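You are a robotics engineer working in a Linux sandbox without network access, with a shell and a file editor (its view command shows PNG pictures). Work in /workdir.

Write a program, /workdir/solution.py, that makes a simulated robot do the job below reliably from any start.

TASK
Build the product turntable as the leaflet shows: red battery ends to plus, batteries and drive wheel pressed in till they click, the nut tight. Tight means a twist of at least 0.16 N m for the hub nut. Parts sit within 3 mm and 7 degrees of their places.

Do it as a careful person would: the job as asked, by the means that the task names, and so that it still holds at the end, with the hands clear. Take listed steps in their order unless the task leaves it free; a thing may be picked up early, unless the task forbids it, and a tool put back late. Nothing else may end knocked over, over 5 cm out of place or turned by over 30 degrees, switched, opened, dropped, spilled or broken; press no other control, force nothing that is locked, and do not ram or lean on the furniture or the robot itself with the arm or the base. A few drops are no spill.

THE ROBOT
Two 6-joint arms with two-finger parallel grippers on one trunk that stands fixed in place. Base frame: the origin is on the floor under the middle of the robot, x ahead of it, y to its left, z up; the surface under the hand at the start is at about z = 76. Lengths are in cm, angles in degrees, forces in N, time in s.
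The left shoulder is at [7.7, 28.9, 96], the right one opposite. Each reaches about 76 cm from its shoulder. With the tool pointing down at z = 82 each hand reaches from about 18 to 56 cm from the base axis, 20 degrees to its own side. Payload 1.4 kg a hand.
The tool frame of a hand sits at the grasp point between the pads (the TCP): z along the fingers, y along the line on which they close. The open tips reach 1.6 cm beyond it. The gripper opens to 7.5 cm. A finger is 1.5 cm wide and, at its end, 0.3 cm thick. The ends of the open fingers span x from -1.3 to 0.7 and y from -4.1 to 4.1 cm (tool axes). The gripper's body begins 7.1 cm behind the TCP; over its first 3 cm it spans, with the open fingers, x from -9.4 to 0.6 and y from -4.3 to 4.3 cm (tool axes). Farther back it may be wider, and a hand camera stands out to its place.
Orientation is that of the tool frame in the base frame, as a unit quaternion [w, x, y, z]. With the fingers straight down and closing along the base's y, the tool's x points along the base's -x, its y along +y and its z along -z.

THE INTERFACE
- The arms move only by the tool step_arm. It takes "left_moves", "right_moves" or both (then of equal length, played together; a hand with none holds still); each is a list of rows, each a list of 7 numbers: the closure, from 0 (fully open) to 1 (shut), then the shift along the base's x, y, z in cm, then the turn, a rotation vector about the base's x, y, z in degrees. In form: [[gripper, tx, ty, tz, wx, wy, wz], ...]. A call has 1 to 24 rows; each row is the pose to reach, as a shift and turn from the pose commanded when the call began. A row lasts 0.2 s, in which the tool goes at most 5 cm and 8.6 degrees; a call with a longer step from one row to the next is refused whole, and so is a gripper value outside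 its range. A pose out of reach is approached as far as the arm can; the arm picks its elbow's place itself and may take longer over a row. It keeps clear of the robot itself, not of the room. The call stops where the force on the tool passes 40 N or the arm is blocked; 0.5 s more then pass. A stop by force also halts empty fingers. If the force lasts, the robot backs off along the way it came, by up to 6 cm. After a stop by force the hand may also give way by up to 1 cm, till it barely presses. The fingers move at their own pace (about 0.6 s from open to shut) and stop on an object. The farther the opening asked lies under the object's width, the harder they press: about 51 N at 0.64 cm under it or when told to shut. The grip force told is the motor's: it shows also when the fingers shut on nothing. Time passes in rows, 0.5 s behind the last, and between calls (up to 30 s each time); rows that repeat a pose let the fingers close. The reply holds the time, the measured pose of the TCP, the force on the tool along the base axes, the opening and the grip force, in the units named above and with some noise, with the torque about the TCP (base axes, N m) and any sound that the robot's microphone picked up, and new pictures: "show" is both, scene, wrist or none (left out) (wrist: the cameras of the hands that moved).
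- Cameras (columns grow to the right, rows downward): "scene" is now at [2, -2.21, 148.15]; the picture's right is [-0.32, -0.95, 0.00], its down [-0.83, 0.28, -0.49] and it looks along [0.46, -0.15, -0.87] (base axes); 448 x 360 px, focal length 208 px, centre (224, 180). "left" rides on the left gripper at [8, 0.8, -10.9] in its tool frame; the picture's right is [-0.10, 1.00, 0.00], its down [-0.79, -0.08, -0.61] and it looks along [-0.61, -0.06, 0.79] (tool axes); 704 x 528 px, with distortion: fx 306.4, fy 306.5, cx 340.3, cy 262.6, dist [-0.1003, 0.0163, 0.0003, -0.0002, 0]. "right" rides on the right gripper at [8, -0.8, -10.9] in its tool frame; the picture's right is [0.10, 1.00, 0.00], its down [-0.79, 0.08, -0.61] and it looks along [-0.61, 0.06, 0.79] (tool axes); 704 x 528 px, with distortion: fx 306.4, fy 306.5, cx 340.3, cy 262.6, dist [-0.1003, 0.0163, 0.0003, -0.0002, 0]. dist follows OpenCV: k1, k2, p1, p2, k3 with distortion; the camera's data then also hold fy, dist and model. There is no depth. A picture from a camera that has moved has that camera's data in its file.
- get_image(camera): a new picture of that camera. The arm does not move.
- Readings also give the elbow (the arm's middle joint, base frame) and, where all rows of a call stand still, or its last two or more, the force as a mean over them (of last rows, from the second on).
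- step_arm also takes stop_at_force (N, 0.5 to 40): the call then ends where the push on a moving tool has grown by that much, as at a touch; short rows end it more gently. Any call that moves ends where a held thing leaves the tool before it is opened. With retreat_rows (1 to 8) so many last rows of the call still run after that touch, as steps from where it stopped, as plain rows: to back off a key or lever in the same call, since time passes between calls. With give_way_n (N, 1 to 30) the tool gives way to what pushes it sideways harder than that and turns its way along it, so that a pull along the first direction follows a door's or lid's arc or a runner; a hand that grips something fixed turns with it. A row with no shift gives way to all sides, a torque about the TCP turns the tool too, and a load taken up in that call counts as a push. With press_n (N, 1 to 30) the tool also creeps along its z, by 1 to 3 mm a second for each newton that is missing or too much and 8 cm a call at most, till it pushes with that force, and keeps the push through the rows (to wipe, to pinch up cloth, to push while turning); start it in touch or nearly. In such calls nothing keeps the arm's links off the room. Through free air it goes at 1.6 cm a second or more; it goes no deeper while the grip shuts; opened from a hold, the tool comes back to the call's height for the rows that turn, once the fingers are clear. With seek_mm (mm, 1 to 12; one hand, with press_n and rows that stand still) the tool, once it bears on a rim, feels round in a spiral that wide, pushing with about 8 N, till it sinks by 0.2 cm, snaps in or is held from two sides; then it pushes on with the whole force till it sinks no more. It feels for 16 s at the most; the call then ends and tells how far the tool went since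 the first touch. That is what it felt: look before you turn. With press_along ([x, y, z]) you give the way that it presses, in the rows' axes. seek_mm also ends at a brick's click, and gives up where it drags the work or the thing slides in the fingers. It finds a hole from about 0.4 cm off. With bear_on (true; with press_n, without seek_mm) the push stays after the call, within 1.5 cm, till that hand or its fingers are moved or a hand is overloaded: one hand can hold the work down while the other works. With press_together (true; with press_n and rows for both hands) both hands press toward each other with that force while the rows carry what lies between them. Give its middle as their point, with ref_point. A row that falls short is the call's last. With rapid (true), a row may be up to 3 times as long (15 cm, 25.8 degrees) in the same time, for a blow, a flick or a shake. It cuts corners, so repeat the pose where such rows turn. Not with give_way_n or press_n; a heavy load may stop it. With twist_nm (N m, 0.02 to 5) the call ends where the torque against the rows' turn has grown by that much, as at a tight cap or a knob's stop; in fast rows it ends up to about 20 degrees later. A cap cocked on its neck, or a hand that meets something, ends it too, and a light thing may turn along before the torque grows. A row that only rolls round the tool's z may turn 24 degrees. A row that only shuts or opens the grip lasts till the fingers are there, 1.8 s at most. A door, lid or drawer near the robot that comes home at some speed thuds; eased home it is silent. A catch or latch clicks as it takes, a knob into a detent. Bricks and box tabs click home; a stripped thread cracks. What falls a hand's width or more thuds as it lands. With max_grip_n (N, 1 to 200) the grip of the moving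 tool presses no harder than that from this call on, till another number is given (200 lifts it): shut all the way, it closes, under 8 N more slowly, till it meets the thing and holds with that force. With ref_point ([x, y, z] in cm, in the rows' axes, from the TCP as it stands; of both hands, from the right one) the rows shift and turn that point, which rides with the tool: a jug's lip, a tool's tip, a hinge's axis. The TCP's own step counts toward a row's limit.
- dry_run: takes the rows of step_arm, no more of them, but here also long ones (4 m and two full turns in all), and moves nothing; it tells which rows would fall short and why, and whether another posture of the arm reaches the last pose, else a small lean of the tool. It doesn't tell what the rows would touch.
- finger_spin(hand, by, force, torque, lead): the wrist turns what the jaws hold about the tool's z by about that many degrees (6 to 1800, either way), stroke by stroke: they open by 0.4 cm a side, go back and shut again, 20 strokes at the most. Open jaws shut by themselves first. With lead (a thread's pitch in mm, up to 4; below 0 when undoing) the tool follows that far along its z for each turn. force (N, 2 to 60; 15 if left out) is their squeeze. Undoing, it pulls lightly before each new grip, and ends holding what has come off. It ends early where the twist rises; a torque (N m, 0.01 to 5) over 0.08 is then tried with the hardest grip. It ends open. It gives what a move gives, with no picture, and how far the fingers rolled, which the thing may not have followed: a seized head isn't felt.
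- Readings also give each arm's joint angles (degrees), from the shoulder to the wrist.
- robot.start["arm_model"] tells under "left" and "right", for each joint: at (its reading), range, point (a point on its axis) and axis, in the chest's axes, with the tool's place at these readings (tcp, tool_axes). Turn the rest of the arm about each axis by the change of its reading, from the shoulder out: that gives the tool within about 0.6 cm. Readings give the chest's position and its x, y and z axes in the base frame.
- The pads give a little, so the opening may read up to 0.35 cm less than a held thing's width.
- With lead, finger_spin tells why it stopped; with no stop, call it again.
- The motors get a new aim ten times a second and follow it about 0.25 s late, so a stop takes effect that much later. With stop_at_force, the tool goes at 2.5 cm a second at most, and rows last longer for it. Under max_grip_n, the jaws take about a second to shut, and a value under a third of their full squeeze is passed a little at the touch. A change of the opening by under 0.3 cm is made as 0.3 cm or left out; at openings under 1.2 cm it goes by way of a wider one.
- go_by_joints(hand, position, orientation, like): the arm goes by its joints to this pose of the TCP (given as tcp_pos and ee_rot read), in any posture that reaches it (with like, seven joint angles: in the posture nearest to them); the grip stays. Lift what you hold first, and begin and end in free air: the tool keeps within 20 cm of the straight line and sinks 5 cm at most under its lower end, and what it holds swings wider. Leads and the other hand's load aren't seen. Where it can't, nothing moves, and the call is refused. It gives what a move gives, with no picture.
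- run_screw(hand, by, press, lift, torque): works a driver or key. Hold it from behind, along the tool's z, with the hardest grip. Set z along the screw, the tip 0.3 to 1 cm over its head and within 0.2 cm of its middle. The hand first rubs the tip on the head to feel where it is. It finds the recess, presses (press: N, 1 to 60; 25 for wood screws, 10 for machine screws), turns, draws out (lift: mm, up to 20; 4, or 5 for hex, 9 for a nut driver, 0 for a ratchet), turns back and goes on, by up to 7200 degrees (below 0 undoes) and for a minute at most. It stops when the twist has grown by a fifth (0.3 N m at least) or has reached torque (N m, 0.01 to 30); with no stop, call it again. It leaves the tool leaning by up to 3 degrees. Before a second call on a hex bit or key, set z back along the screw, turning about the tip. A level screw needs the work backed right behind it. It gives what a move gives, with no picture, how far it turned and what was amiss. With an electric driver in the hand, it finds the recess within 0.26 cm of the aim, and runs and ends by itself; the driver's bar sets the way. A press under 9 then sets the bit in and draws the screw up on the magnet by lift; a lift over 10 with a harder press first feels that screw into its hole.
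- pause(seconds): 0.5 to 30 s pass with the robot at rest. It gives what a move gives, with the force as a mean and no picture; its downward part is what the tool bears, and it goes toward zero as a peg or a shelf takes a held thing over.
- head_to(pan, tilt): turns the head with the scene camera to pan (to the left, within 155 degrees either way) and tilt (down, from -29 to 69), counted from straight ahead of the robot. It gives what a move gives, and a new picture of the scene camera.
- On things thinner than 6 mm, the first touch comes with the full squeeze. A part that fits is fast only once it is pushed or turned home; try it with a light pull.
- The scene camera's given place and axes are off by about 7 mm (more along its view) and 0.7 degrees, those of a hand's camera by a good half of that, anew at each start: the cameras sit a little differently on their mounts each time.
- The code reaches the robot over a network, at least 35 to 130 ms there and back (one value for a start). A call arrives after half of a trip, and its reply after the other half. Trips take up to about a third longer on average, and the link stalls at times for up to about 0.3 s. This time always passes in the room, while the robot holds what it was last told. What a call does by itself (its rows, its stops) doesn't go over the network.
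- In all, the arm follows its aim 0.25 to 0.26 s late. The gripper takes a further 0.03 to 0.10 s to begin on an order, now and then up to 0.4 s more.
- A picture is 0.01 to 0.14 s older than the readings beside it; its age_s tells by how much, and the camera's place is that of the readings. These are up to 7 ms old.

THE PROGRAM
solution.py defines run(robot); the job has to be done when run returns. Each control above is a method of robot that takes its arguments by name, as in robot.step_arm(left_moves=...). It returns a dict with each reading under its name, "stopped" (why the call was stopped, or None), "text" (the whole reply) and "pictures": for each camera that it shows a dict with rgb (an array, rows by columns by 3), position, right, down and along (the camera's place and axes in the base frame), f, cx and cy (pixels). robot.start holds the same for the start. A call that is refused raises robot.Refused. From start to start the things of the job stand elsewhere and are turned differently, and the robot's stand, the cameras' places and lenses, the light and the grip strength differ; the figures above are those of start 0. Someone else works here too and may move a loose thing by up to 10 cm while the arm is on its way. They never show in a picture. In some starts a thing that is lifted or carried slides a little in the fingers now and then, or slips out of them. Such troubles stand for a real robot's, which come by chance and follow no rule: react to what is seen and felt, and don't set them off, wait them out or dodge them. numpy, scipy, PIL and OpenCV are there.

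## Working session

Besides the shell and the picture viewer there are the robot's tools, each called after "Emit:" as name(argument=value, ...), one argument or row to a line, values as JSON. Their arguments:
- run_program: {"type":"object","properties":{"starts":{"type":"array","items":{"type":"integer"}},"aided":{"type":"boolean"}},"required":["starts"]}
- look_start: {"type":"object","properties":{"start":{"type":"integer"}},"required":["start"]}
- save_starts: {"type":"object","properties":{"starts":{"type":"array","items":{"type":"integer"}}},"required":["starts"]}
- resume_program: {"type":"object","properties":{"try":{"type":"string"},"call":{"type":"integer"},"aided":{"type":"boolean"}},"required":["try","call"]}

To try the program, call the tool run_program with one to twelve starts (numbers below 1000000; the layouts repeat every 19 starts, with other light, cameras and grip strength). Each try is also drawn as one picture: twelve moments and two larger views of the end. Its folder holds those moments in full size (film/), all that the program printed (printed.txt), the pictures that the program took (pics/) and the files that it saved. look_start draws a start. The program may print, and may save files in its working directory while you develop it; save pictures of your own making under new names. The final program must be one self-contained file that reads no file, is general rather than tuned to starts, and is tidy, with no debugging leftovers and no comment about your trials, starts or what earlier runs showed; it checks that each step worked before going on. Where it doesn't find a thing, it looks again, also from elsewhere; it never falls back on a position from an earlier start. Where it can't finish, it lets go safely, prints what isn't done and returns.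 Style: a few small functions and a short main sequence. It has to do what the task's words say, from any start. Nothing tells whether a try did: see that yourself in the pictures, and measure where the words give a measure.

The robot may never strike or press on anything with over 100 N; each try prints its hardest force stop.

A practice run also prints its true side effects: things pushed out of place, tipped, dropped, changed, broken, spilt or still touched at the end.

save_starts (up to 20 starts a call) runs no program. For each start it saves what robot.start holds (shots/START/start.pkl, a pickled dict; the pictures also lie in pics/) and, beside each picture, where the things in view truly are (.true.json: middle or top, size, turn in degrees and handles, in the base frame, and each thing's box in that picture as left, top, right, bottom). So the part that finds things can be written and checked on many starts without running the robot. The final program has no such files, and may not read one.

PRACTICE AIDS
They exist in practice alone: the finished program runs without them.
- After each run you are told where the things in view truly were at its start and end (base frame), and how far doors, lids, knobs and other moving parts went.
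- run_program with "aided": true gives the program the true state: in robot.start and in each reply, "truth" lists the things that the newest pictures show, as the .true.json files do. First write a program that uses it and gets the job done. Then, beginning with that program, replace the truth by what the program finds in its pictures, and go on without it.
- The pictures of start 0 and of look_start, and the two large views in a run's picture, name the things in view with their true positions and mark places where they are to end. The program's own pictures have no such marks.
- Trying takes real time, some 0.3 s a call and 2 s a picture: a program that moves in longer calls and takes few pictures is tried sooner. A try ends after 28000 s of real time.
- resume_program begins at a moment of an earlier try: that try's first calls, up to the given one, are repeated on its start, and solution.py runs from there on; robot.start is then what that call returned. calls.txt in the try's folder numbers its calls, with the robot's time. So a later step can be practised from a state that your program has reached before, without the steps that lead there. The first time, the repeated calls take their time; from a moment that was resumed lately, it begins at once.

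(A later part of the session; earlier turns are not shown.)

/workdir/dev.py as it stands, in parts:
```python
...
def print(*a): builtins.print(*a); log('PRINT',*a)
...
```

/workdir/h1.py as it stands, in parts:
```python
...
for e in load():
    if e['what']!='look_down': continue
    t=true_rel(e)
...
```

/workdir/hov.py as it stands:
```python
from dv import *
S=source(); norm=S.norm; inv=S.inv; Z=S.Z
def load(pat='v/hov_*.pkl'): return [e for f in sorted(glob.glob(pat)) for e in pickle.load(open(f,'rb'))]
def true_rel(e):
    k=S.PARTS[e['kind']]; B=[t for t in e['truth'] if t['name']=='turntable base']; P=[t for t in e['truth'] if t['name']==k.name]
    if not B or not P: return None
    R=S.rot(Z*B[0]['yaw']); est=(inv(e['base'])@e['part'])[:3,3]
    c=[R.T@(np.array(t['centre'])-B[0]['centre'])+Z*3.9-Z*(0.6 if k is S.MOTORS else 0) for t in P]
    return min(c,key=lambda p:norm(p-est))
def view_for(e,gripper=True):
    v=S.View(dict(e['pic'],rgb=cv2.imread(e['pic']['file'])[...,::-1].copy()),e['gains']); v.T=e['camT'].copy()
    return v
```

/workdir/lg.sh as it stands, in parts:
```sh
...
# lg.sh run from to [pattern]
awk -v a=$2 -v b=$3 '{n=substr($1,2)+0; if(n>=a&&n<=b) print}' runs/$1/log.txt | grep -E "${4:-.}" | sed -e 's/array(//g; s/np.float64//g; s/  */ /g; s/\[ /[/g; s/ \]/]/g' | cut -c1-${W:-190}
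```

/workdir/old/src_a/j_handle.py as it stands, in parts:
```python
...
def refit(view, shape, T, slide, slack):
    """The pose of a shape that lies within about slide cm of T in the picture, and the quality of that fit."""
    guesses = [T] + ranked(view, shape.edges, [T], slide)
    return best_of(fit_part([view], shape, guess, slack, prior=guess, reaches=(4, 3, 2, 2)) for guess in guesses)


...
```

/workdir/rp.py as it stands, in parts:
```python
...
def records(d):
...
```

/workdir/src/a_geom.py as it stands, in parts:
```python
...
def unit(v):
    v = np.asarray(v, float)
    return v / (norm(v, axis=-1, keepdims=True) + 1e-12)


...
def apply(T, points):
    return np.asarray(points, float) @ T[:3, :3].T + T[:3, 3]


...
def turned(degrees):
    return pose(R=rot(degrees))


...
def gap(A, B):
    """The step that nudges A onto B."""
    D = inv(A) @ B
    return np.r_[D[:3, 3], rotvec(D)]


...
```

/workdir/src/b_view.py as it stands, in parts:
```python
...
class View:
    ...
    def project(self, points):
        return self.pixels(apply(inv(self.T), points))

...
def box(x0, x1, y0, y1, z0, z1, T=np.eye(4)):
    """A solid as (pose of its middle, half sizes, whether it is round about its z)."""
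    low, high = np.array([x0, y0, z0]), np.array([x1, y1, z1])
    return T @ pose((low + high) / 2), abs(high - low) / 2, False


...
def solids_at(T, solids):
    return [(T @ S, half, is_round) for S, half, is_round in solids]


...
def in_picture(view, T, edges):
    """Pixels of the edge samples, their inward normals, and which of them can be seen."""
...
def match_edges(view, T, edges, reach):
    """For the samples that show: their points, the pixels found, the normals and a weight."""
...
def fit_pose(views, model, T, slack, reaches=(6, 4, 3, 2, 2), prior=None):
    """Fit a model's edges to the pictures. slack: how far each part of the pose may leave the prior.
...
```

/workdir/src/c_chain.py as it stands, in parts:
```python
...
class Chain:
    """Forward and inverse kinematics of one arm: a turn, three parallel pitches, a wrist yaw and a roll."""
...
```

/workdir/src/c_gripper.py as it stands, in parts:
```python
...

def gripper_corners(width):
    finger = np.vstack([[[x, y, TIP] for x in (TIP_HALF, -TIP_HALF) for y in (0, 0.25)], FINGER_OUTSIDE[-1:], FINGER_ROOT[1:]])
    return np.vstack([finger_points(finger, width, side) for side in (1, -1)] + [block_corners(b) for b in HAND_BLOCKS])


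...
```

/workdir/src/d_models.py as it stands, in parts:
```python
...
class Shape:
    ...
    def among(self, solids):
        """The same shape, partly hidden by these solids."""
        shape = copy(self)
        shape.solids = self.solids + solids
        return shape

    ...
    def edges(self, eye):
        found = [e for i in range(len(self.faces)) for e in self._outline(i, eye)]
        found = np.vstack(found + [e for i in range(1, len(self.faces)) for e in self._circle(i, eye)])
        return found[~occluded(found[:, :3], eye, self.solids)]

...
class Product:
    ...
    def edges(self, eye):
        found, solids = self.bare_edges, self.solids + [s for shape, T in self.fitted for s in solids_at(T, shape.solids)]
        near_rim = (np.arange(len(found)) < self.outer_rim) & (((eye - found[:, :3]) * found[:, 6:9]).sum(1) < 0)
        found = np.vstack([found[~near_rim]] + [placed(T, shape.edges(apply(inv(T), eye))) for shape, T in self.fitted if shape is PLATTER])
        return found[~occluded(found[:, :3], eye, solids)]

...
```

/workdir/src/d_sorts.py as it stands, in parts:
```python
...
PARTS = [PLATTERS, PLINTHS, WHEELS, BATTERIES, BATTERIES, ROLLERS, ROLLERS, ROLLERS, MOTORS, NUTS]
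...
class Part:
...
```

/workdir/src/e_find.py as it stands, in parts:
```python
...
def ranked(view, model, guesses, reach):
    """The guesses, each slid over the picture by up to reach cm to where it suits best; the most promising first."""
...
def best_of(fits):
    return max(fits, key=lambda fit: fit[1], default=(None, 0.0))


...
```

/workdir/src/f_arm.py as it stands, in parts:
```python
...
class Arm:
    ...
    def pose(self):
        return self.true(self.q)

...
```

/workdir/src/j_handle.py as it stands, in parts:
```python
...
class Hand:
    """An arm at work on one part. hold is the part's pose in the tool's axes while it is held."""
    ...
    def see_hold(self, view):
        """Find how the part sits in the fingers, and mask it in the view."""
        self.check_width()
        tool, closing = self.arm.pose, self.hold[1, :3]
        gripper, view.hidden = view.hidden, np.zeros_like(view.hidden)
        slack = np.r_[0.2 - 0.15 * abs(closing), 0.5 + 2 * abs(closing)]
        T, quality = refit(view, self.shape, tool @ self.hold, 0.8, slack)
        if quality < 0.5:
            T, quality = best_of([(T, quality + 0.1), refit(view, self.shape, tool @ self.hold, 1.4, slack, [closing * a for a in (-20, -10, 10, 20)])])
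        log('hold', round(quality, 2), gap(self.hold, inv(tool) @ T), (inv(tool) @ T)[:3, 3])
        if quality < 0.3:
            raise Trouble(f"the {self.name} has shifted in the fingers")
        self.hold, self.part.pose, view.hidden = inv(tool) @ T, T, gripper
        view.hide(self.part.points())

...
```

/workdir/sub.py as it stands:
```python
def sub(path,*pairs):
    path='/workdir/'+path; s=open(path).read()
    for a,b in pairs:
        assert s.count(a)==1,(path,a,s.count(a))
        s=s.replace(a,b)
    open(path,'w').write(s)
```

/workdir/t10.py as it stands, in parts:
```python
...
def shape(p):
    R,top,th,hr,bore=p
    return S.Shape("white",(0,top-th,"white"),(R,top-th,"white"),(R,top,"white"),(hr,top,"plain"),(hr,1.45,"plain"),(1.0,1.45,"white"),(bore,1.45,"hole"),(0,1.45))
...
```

View /workdir/v/a.png

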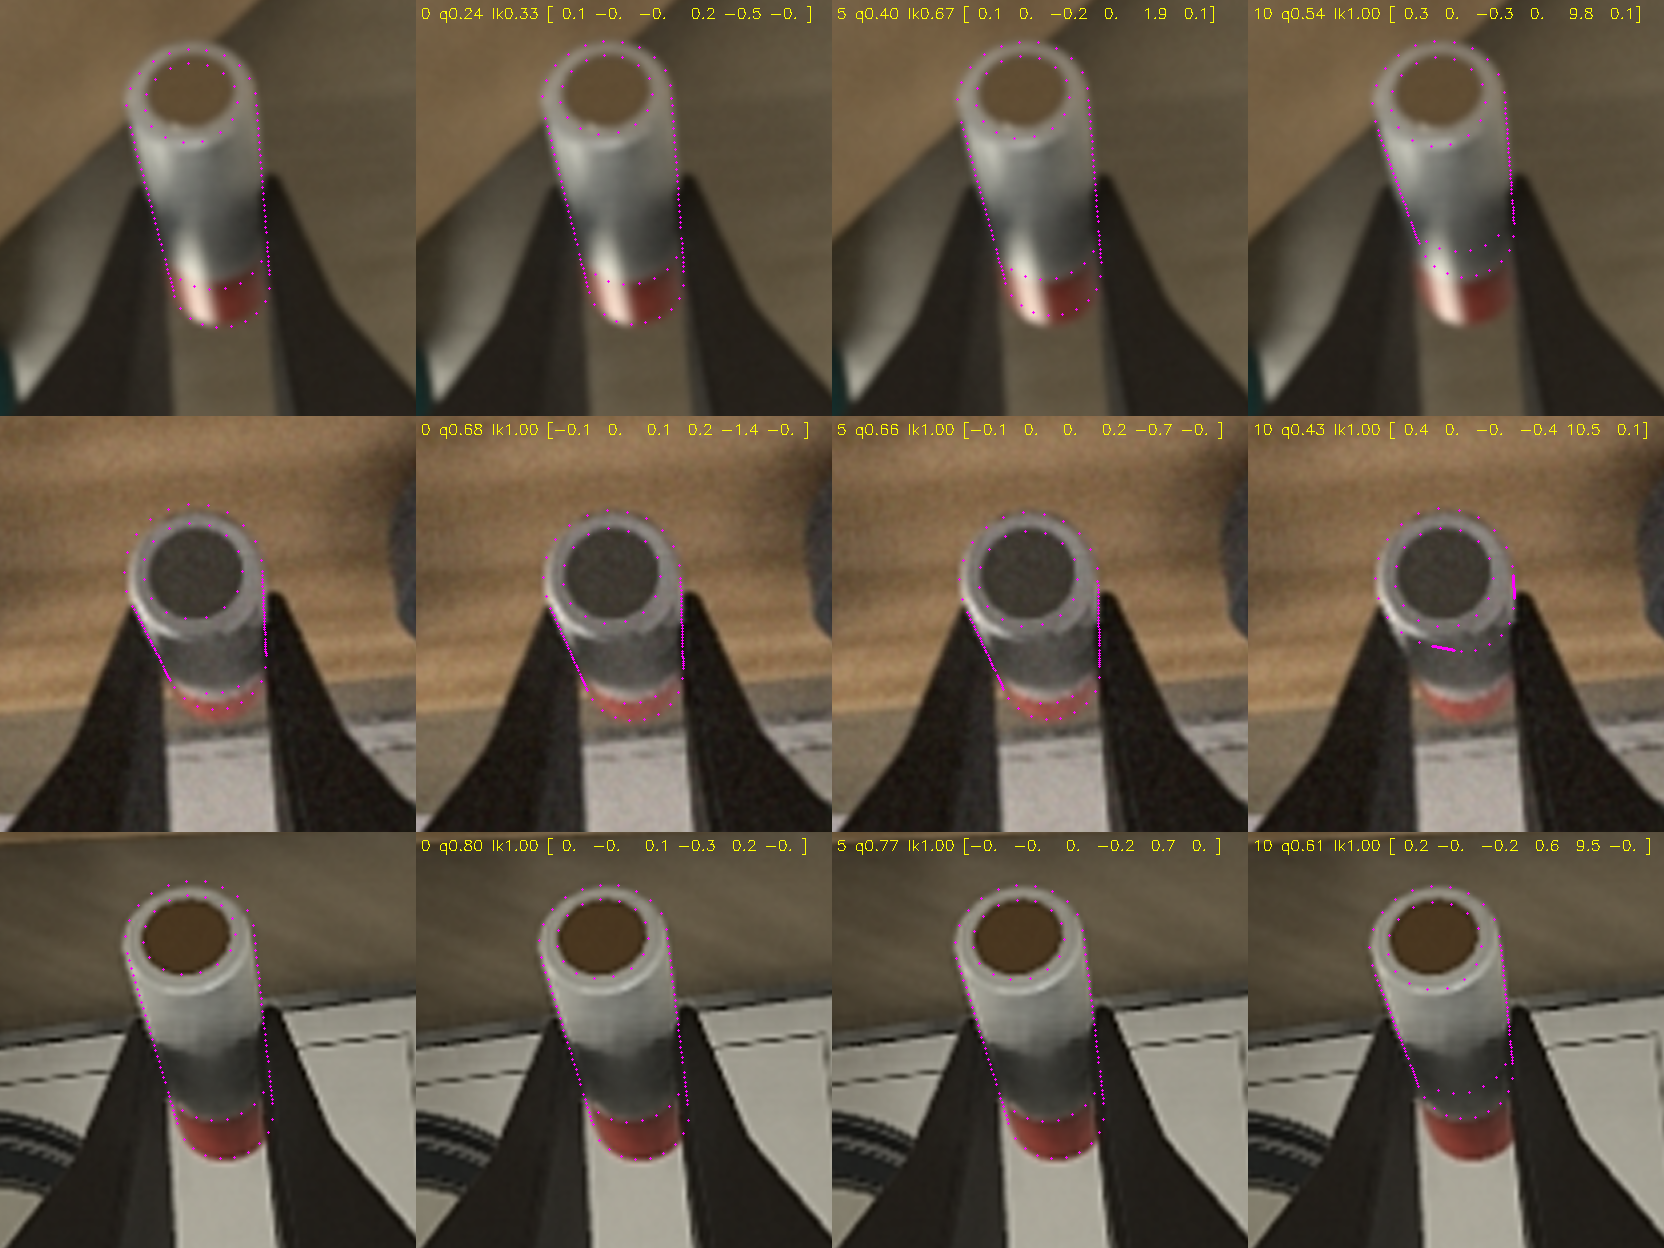

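```bash
cd /workdir; cat > h4.py <<'E'
"""mean residual of each model feature with the depth taken from the truth"""
from hov import *
import collections
X,Y=S.X,S.Y
def fingers(width): return [S.box(x0,x1,s*(width/2-.03),s*(width/2+.5),-3,z1) for s in(1,-1) for x0,x1,z1 in((-.85,.75,1.65),(-2.4,-.85,.8))]
G=collections.defaultdict(lambda:collections.defaultdict(list)); seen=collections.Counter()
for e in load():
    if e['what']!='look_down': continue
    t=true_rel(e)
    if t is None: continue
    k=S.PARTS[e['kind']]; seen[k.name,e['run']]+=1
    if seen[k.name,e['run']]>10: continue
    v=view_for(e); T=e['part'].copy(); eye=v.T[:3,3]
    if k is S.BATTERIES and e['run'][-2:] in('40','50') and e['side']=='left': T=e['tool']@S.pose(e['hold'][:3,3],e['grip'][:3,:3].T)
    T[:3,3]=S.apply(e['base'],t); d0=norm(T[:3,3]-eye)
    sh=k.shape.among(S.solids_at(inv(T)@e['tool'],fingers(e['width'])))
    c=e['hold'][1,:3]
    for it in range(2):
        T,q=S.best_of(S.fit_pose([v],sh.edges,g,np.r_[[.05]*3,.5+2*abs(c)],reaches=(4,3,2,2)) for g in [T]+S.ranked(v,sh.edges,[T],.3))
        T[:3,3]=eye+S.unit(T[:3,3]-eye)*d0
    if q<.45: continue
    E=sh.edges(S.apply(inv(T),eye)); E=E[S.in_picture(v,T,E)[2]]
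    p,uv,n,w=S.match_edges(v,T,E,2.5); res=((uv-v.project(S.apply(T,p)))*n).sum(1)*d0/306
    for ed,r,ww in zip(E,res,w):
        if ww>.4:
            key=('line',round(norm(ed[:2]),2),tuple(ed[9:].round(1))) if abs(ed[5])>.3 else ('circle',round(norm(ed[:2]),2),round(ed[2],2),tuple(ed[6:9].round(1)[2:]))
            G[k.name,str(key).replace('np.float64','')][e['run']].append(r)
for key in sorted(G):
    m=[np.median(x) for x in G[key].values() if len(x)>8]
    if m: print(*key,'inward',np.round(m,3).tolist(),'n',sum(map(len,G[key].values())))
E
python3 h4.py
```

```text
battery ('circle', (0.5), (-2.5), ((0.1),)) inward [0.008, 0.001, -0.002, -0.008, -0.005, -0.006, -0.01] n 437
battery ('circle', (0.7), (-2.48), ((-0.1),)) inward [-0.048, -0.001, -0.012, -0.004, 0.003, -0.007, 0.002] n 246
battery ('circle', (0.7), (-2.48), ((1.0),)) inward [0.006, -0.022, -0.001] n 66
battery ('circle', (0.7), (1.0), ((1.0),)) inward [-0.022, -0.002, -0.068, -0.002, -0.017, -0.009, -0.025] n 288
battery ('circle', (0.7), (2.38), ((-1.0),)) inward [-0.005, 0.002, -0.01, 0.002, -0.007, -0.005, -0.021] n 226
battery ('circle', (0.7), (2.38), ((0.1),)) inward [-0.0, -0.012, -0.03] n 137
battery ('line', (0.7), ((-0.1), (0.3), (0.6))) inward [-0.018, -0.006, -0.005, -0.018, -0.027, -0.024, -0.02, -0.017] n 849
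battery ('line', (0.7), ((0.7), (-0.6), (-0.1))) inward [-0.016, 0.007, -0.001, -0.009, -0.003, -0.007, -0.003] n 322
drive wheel ('circle', (0.65), (0.55), ((0.0),)) inward [-0.005, -0.011, -0.013, -0.021, -0.02] n 478
drive wheel ('circle', (1.08), (0.55), ((0.0),)) inward [-0.008, -0.01] n 30
drive wheel ('circle', (1.35), (-0.28), ((1.0),)) inward [-0.011, -0.018, -0.006, -0.01, -0.018] n 420
drive wheel ('circle', (1.35), (0.28), ((0.7),)) inward [-0.008, -0.014, -0.003, -0.012, 0.006] n 411
drive wheel ('line', (1.35), ((0.7), (-0.6), (-0.1))) inward [0.002, -0.001, -0.016, 0.006, -0.001] n 76
hub nut ('circle', (0.43), (0.75), ((0.0),)) inward [0.0] n 91
hub nut ('circle', (1.46), (-0.25), ((1.0),)) inward [-0.033] n 112
hub nut ('circle', (1.46), (0.6), ((0.7),)) inward [-0.007] n 225
hub nut ('line', (1.46), ((0.0), (0.0), (0.0))) inward [0.022] n 20
motor ('circle', (0.19), (1.05), ((0.0),)) inward [0.006] n 37
motor ('circle', (0.19), (1.05), ((1.0),)) inward [0.039, 0.004, 0.025] n 43
motor ('circle', (0.19), (2.1), ((0.6),)) inward [0.022, 0.016, -0.003, 0.031] n 90
motor ('circle', (1.22), (1.05), ((0.0),)) inward [-0.009, -0.018, -0.025] n 110
motor ('circle', (1.25), (-1.05), ((1.0),)) inward [-0.008, -0.003, 0.005, -0.002, -0.002] n 222
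motor ('circle', (1.25), (0.2), ((1.0),)) inward [-0.017, -0.039, -0.023] n 128
motor ('circle', (1.25), (0.93), ((1.0),)) inward [0.006, 0.023, 0.004, 0.001, 0.04] n 401
motor ('line', (0.19), ((0.0), (0.0), (0.0))) inward [0.0, 0.016, 0.02, 0.024, 0.034] n 254
motor ('line', (1.25), ((0.0), (0.0), (0.0))) inward [-0.021, 0.026, 0.0, -0.011, 0.009] n 232
platter ('circle', (0.63), (1.45), ((0.0),)) inward [-0.003] n 76
platter ('circle', (2.2), (1.45), ((0.0),)) inward [-0.015] n 124
platter ('circle', (8.5), (-0.03), ((0.0),)) inward [-0.035] n 343
platter ('line', (2.2), ((0.0), (0.0), (0.0))) inward [-0.013] n 44
plinth ('circle', (2.63), (2.15), ((0.0),)) inward [0.008] n 60
plinth ('circle', (2.7), (-2.15), ((1.0),)) inward [0.009] n 72
plinth ('line', (2.7), ((-0.7), (0.2), (0.5))) inward [0.007] n 64
roller ('circle', (0.88), (-0.9), ((0.7),)) inward [-0.002, 0.005] n 77
roller ('circle', (0.88), (0.9), ((-0.7),)) inward [-0.006, 0.002] n 57
roller ('circle', (0.88), (0.9), ((0.0),)) inward [-0.001, 0.012] n 21
roller ('line', (1.0), ((0.3), (0.4), (-0.7))) inward [0.003, 0.006] n 193
```

```bash
cd /workdir; cat > h5.py <<'E'
"""track the hold through each recorded episode with the current source"""
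from hov import *
import collections,types
G=collections.defaultdict(list); prev=None; ims=[]; count=0
for e in load(sys.argv[1] if len(sys.argv)>1 else 'v/hov_*.pkl'):
    k=S.PARTS[e['kind']]
    if e['what']=='see_part': prev=e; continue
    if e['what']=='take':
        h=S.Hand.__new__(S.Hand); h.shape=k.shape; h.name=k.name; h.part=S.Part(k); h.grip=types.SimpleNamespace(width=e['width'],T=e['grip']); count=0; first=e['i']
        rec=records(e['run']) if prev.get('rec') is None else None
        # the hold as the hand believed it before it looked
        j=max(i for i in range(e['i']) if rec[i][0]=='step_arm' and 'max_grip_n' in rec[i][1])-1
        ch=S.Chain(rec[0][2],e['side']); rd=lambda o:S.pose(o[e['side']+'_tcp_pos'],S.Rotation.from_quat(np.roll(o[e['side']+'_ee_rot'],-1)).as_matrix())
        at=prev['tool']@inv(rd(rec[prev['i']-1][2]))@rd(rec[j][2])
        h.hold=S.pose((inv(at)@prev['part'])[:3,3]*[1,0,1],e['grip'][:3,:3].T); h0=h.hold
    count+=1
    if count>6 or h is None: continue
    v=view_for(e); h.arm=types.SimpleNamespace(pose=e['tool'],width=e['width']); L=[]; S.log=lambda *a:L.append(a)
    try: h.see_hold(v)
    except S.Trouble as t: print(e['run'][-2:],e['i'],t,L); h=None; continue
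    t=true_rel(e); est=(inv(e['base'])@h.part.pose)[:3,3]
    if e['what']!='look_down' or t is None or est[2]>(6.5 if e['kind'] not in(0,1,9) else 12): continue
    eye=(inv(e['base'])@e['camT'])[:3,3]; ray=S.unit(est-eye); side=S.unit(np.cross(Z,ray)); up=np.cross(ray,side); d=est-t
    tilt=S.gap(h0,h.hold)[3:]@h0[1,:3]
    G[(k.name,e['run'][-2:],first,e['side'][0])].append([d@ray,d@side,d@up,tilt,L[0][1],np.degrees(np.arccos(-ray[2])),(inv(e['base'])@e['part']-0)[:3,3]@ray-t@ray])
A=[]
for k in sorted(G):
    a=np.array(G[k]); A+=list(a)
    if abs(a[:,:3]).max()>float(os.environ.get('M',.2)) or abs(a[:,3]).max()>4 or a[:,4].min()<.5: print(*k,'ray',a[:,0],'up',a[:,2],'tilt',a[:,3].round(),'q %.2f lean %d'%(a[:,4].min(),a[0,5]),'old %.2f'%a[0,6])
A=np.array(A); print(len(A),'rms',np.sqrt((A[:,:4]**2).mean(0)),'median',np.median(abs(A[:,:4]),0),'old rms %.2f'%np.sqrt((A[:,6]**2).mean()))
E
python3 - <<'E'
from sub import sub
sub('src/c_gripper.py',('''def gripper_corners(width):''','''def finger_solids(width):
    return [box(*span, side * (width / 2 - 0.03), side * (width / 2 + 0.5), -3, tip) for side in (1, -1) for *span, tip in ((-0.85, 0.75, 1.65), (-2.4, -0.85, 0.8))]


def gripper_corners(width):'''))
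sub('src/j_handle.py',('''        gripper, view.hidden = view.hidden, np.zeros_like(view.hidden)
        slack = np.r_[0.2 - 0.15 * abs(closing), 0.5 + 2 * abs(closing)]
        T, quality = refit(view, self.shape, tool @ self.hold, 0.8, slack)
        if quality < 0.5:
            T, quality = best_of([(T, quality + 0.1), refit(view, self.shape, tool @ self.hold, 1.4, slack, [closing * a for a in (-20, -10, 10, 20)])])
''','''        gripper, view.hidden = view.hidden, np.zeros_like(view.hidden)
        model = self.shape.among(solids_at(inv(self.hold), finger_solids(self.arm.width))).edges
        slack, fits = np.r_[0.1 - 0.05 * abs(closing), 0.5 + 1.5 * abs(closing)], []
        for tilt in (0, -8, 8, -18, 18):
            start = tool @ self.hold @ turned(closing * tilt)
            for guess in [start] + ranked(view, model, [start], 1):
                T, quality = fit_pose([view], model, guess, slack, (4, 3, 2, 2))
                fits.append((T, quality - 0.08 * (guess is not start) - 0.1 * (tilt != 0)))
        T, quality = best_of(fits)
'''))
E
time python3 h5.py
```

```text
42 103 the battery has shifted in the fingers [('hold', 0.3, array([-0.02,  0.  , -0.01,  0.03, -0.24, -0.  ]), array([0.18, 0.03, 1.64]))]
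battery 40 49 l ray [-0.4  -0.41 -0.27] up [0.03 0.04 0.05] tilt [ 0.  0. -3.] q 0.61 lean 72 old -0.57
battery 40 187 l ray [-0.35 -0.41 -0.41] up [0.05 0.09 0.03] tilt [1. 0. 1.] q 0.65 lean 73 old -0.49
battery 40 532 l ray [-0.45 -0.42 -0.31] up [0.02 0.09 0.13] tilt [-3. -5. -5.] q 0.43 lean 83 old -0.40
battery 40 645 l ray [-0.42] up [0.07] tilt [15.] q 0.39 lean 83 old -0.50
battery 42 74 l ray [-0.39] up [0.04] tilt [-1.] q 0.65 lean 76 old -0.32
battery 42 141 l ray [-0.51 -0.37 -0.46] up [-0.02  0.09  0.03] tilt [-0.  2.  1.] q 0.48 lean 76 old -0.34
battery 42 266 l ray [-0.53 -0.48] up [0.2  0.29] tilt [5. 6.] q 0.42 lean 83 old -0.36
battery 42 318 l ray [-0.4  -0.39 -0.23] up [0.04 0.04 0.53] tilt [-0. -0. -3.] q 0.49 lean 77 old -0.25
battery 42 434 l ray [-0.32 -0.3  -0.33] up [0.26 0.2  0.18] tilt [-2.  3.  2.] q 0.37 lean 83 old -0.26
battery 42 554 l ray [-0.47 -0.42] up [0.14 0.15] tilt [-3. -3.] q 0.53 lean 82 old -0.50
battery 44 96 l ray [-0.25 -0.31] up [0.08 0.04] tilt [-1. -1.] q 0.62 lean 76 old -0.15
battery 48 120 l ray [-0.24] up [0.05] tilt [-1.] q 0.88 lean 60 old -0.16
battery 49 139 l ray [-0.29 -0.32 -0.26] up [-0.04  0.   -0.04] tilt [1. 1. 1.] q 0.71 lean 45 old -0.06
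battery 50 44 l ray [-0.21 -0.27 -0.24] up [0.   0.   0.04] tilt [-0. -0.  0.] q 0.78 lean 63 old -0.31
battery 50 142 l ray [-0.23 -0.29] up [-0.   -0.02] tilt [1. 1.] q 0.55 lean 80 old -0.00
battery 56 106 r ray [-0.26] up [0.04] tilt [-0.] q 0.92 lean 44 old -0.19
drive wheel 48 278 l ray [-0.63] up [0.06] tilt [2.] q 0.33 lean 62 old -0.50
drive wheel 48 458 r ray [-0.28 -0.27 -0.23] up [0.05 0.1  0.04] tilt [-0. -0. -0.] q 0.87 lean 54 old -0.16
drive wheel 56 281 r ray [-0.42 -0.45 -0.43] up [-0.02 -0.02 -0.05] tilt [-1. -1. -1.] q 0.68 lean 47 old -0.47
drive wheel 56 371 r ray [-0.34 -0.29] up [-0.    0.03] tilt [-2. -2.] q 0.54 lean 46 old -0.37
drive wheel 56 584 r ray [-0.38 -0.42 -0.36] up [0.06 0.04 0.07] tilt [2. 2. 2.] q 0.40 lean 66 old -0.34
drive wheel 56 690 l ray [-0.17] up [-0.01] tilt [-0.] q 0.39 lean 63 old -0.16
drive wheel 56 753 l ray [-0.22 -0.3 ] up [-0.02  0.02] tilt [-1. -0.] q 0.70 lean 64 old -0.24
drive wheel 56 842 l ray [-0.16 -0.16 -0.21] up [0.05 0.04 0.08] tilt [1. 2. 3.] q 0.71 lean 64 old -0.13
hub nut 50 611 l ray [-0.06 -0.11 -0.14 -0.21] up [0.05 0.   0.05 0.08] tilt [-0.  0.  0.  1.] q 0.86 lean 31 old -0.20
motor 48 188 r ray [0.11 0.1  0.14] up [0.06 0.06 0.09] tilt [-3. -3. -5.] q 0.73 lean 7 old 0.04
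motor 50 237 r ray [0.06 0.05] up [-0.03  0.05] tilt [9. 7.] q 0.65 lean 23 old -0.13
motor 56 144 r ray [-0.27 -0.23] up [0.05 0.01] tilt [4. 4.] q 0.59 lean 10 old 0.17
platter 50 531 r ray [-0.24 -0.27] up [-0.17 -0.06] tilt [-0. -0.] q 0.78 lean 30 old -0.24
roller 44 265 r ray [0.39] up [0.03] tilt [-1.] q 0.80 lean 54 old 0.40
roller 44 296 l ray [0.43] up [0.] tilt [-0.] q 0.93 lean 44 old 0.21
roller 44 363 l ray [0.37] up [0.] tilt [-0.] q 0.81 lean 44 old 0.19
roller 50 395 r ray [0.29] up [0.06] tilt [-0.] q 0.97 lean 41 old 0.15
roller 50 500 r ray [0.21] up [0.05] tilt [0.] q 0.82 lean 41 old 0.14
124 rms [0.26 0.06 0.09 2.41] median [0.17 0.05 0.05 0.72] old rms 0.24
real	0m54.270s
user	0m54.166s
sys	0m0.251s
```

```bash
cd /workdir && ls && wc -l src/*.py dev.py ex.py
```

```text
an1.py
an2.py
an3.py
an4.py
ba0.py
dev.py
ds.py
ds30.py
dv.py
e30.py
ev.py
ex.py
fitbase.py
fitfinger.py
h1.py
h2.py
h3.py
h4.py
h5.py
hov.py
lg.sh
lib0.py
lib1.py
m30.py
mk.sh
mkhov.py
mkj.py
mont.py
old
pics
pj.py
pj2.py
pj3.py
pj4.py
pv.py
rect.py
rp.py
runs
shots
solution.py
src
start0
sub.py
t1.py
t10.py
t11.py
t12.py
t13.py
t14.py
t15.py
t16.py
t17.py
t18.py
t19.py
t2.py
t20.py
t21.py
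t22.py
t23.py
t24.py
t25.py
t26.py
t27.py
t28.py
t29.py
t3.py
t30.py
t31.py
t32.py
t33.py
t34.py
t35.py
t36.py
t4.py
t40.py
t41.py
t5.py
t6.py
t7.py
t8.py
t9.py
truth.py
v
   90 src/a_geom.py
  193 src/b_view.py
   54 src/c_chain.py
   54 src/c_gripper.py
  128 src/d_models.py
   67 src/d_sorts.py
  156 src/e_find.py
  208 src/f_arm.py
   63 src/g_calibrate.py
  178 src/h_bench.py
   66 src/i_plan.py
  157 src/j_handle.py
   81 src/k_nut.py
   73 src/z_main.py
   71 dev.py
   32 ex.py
 1671 total
```

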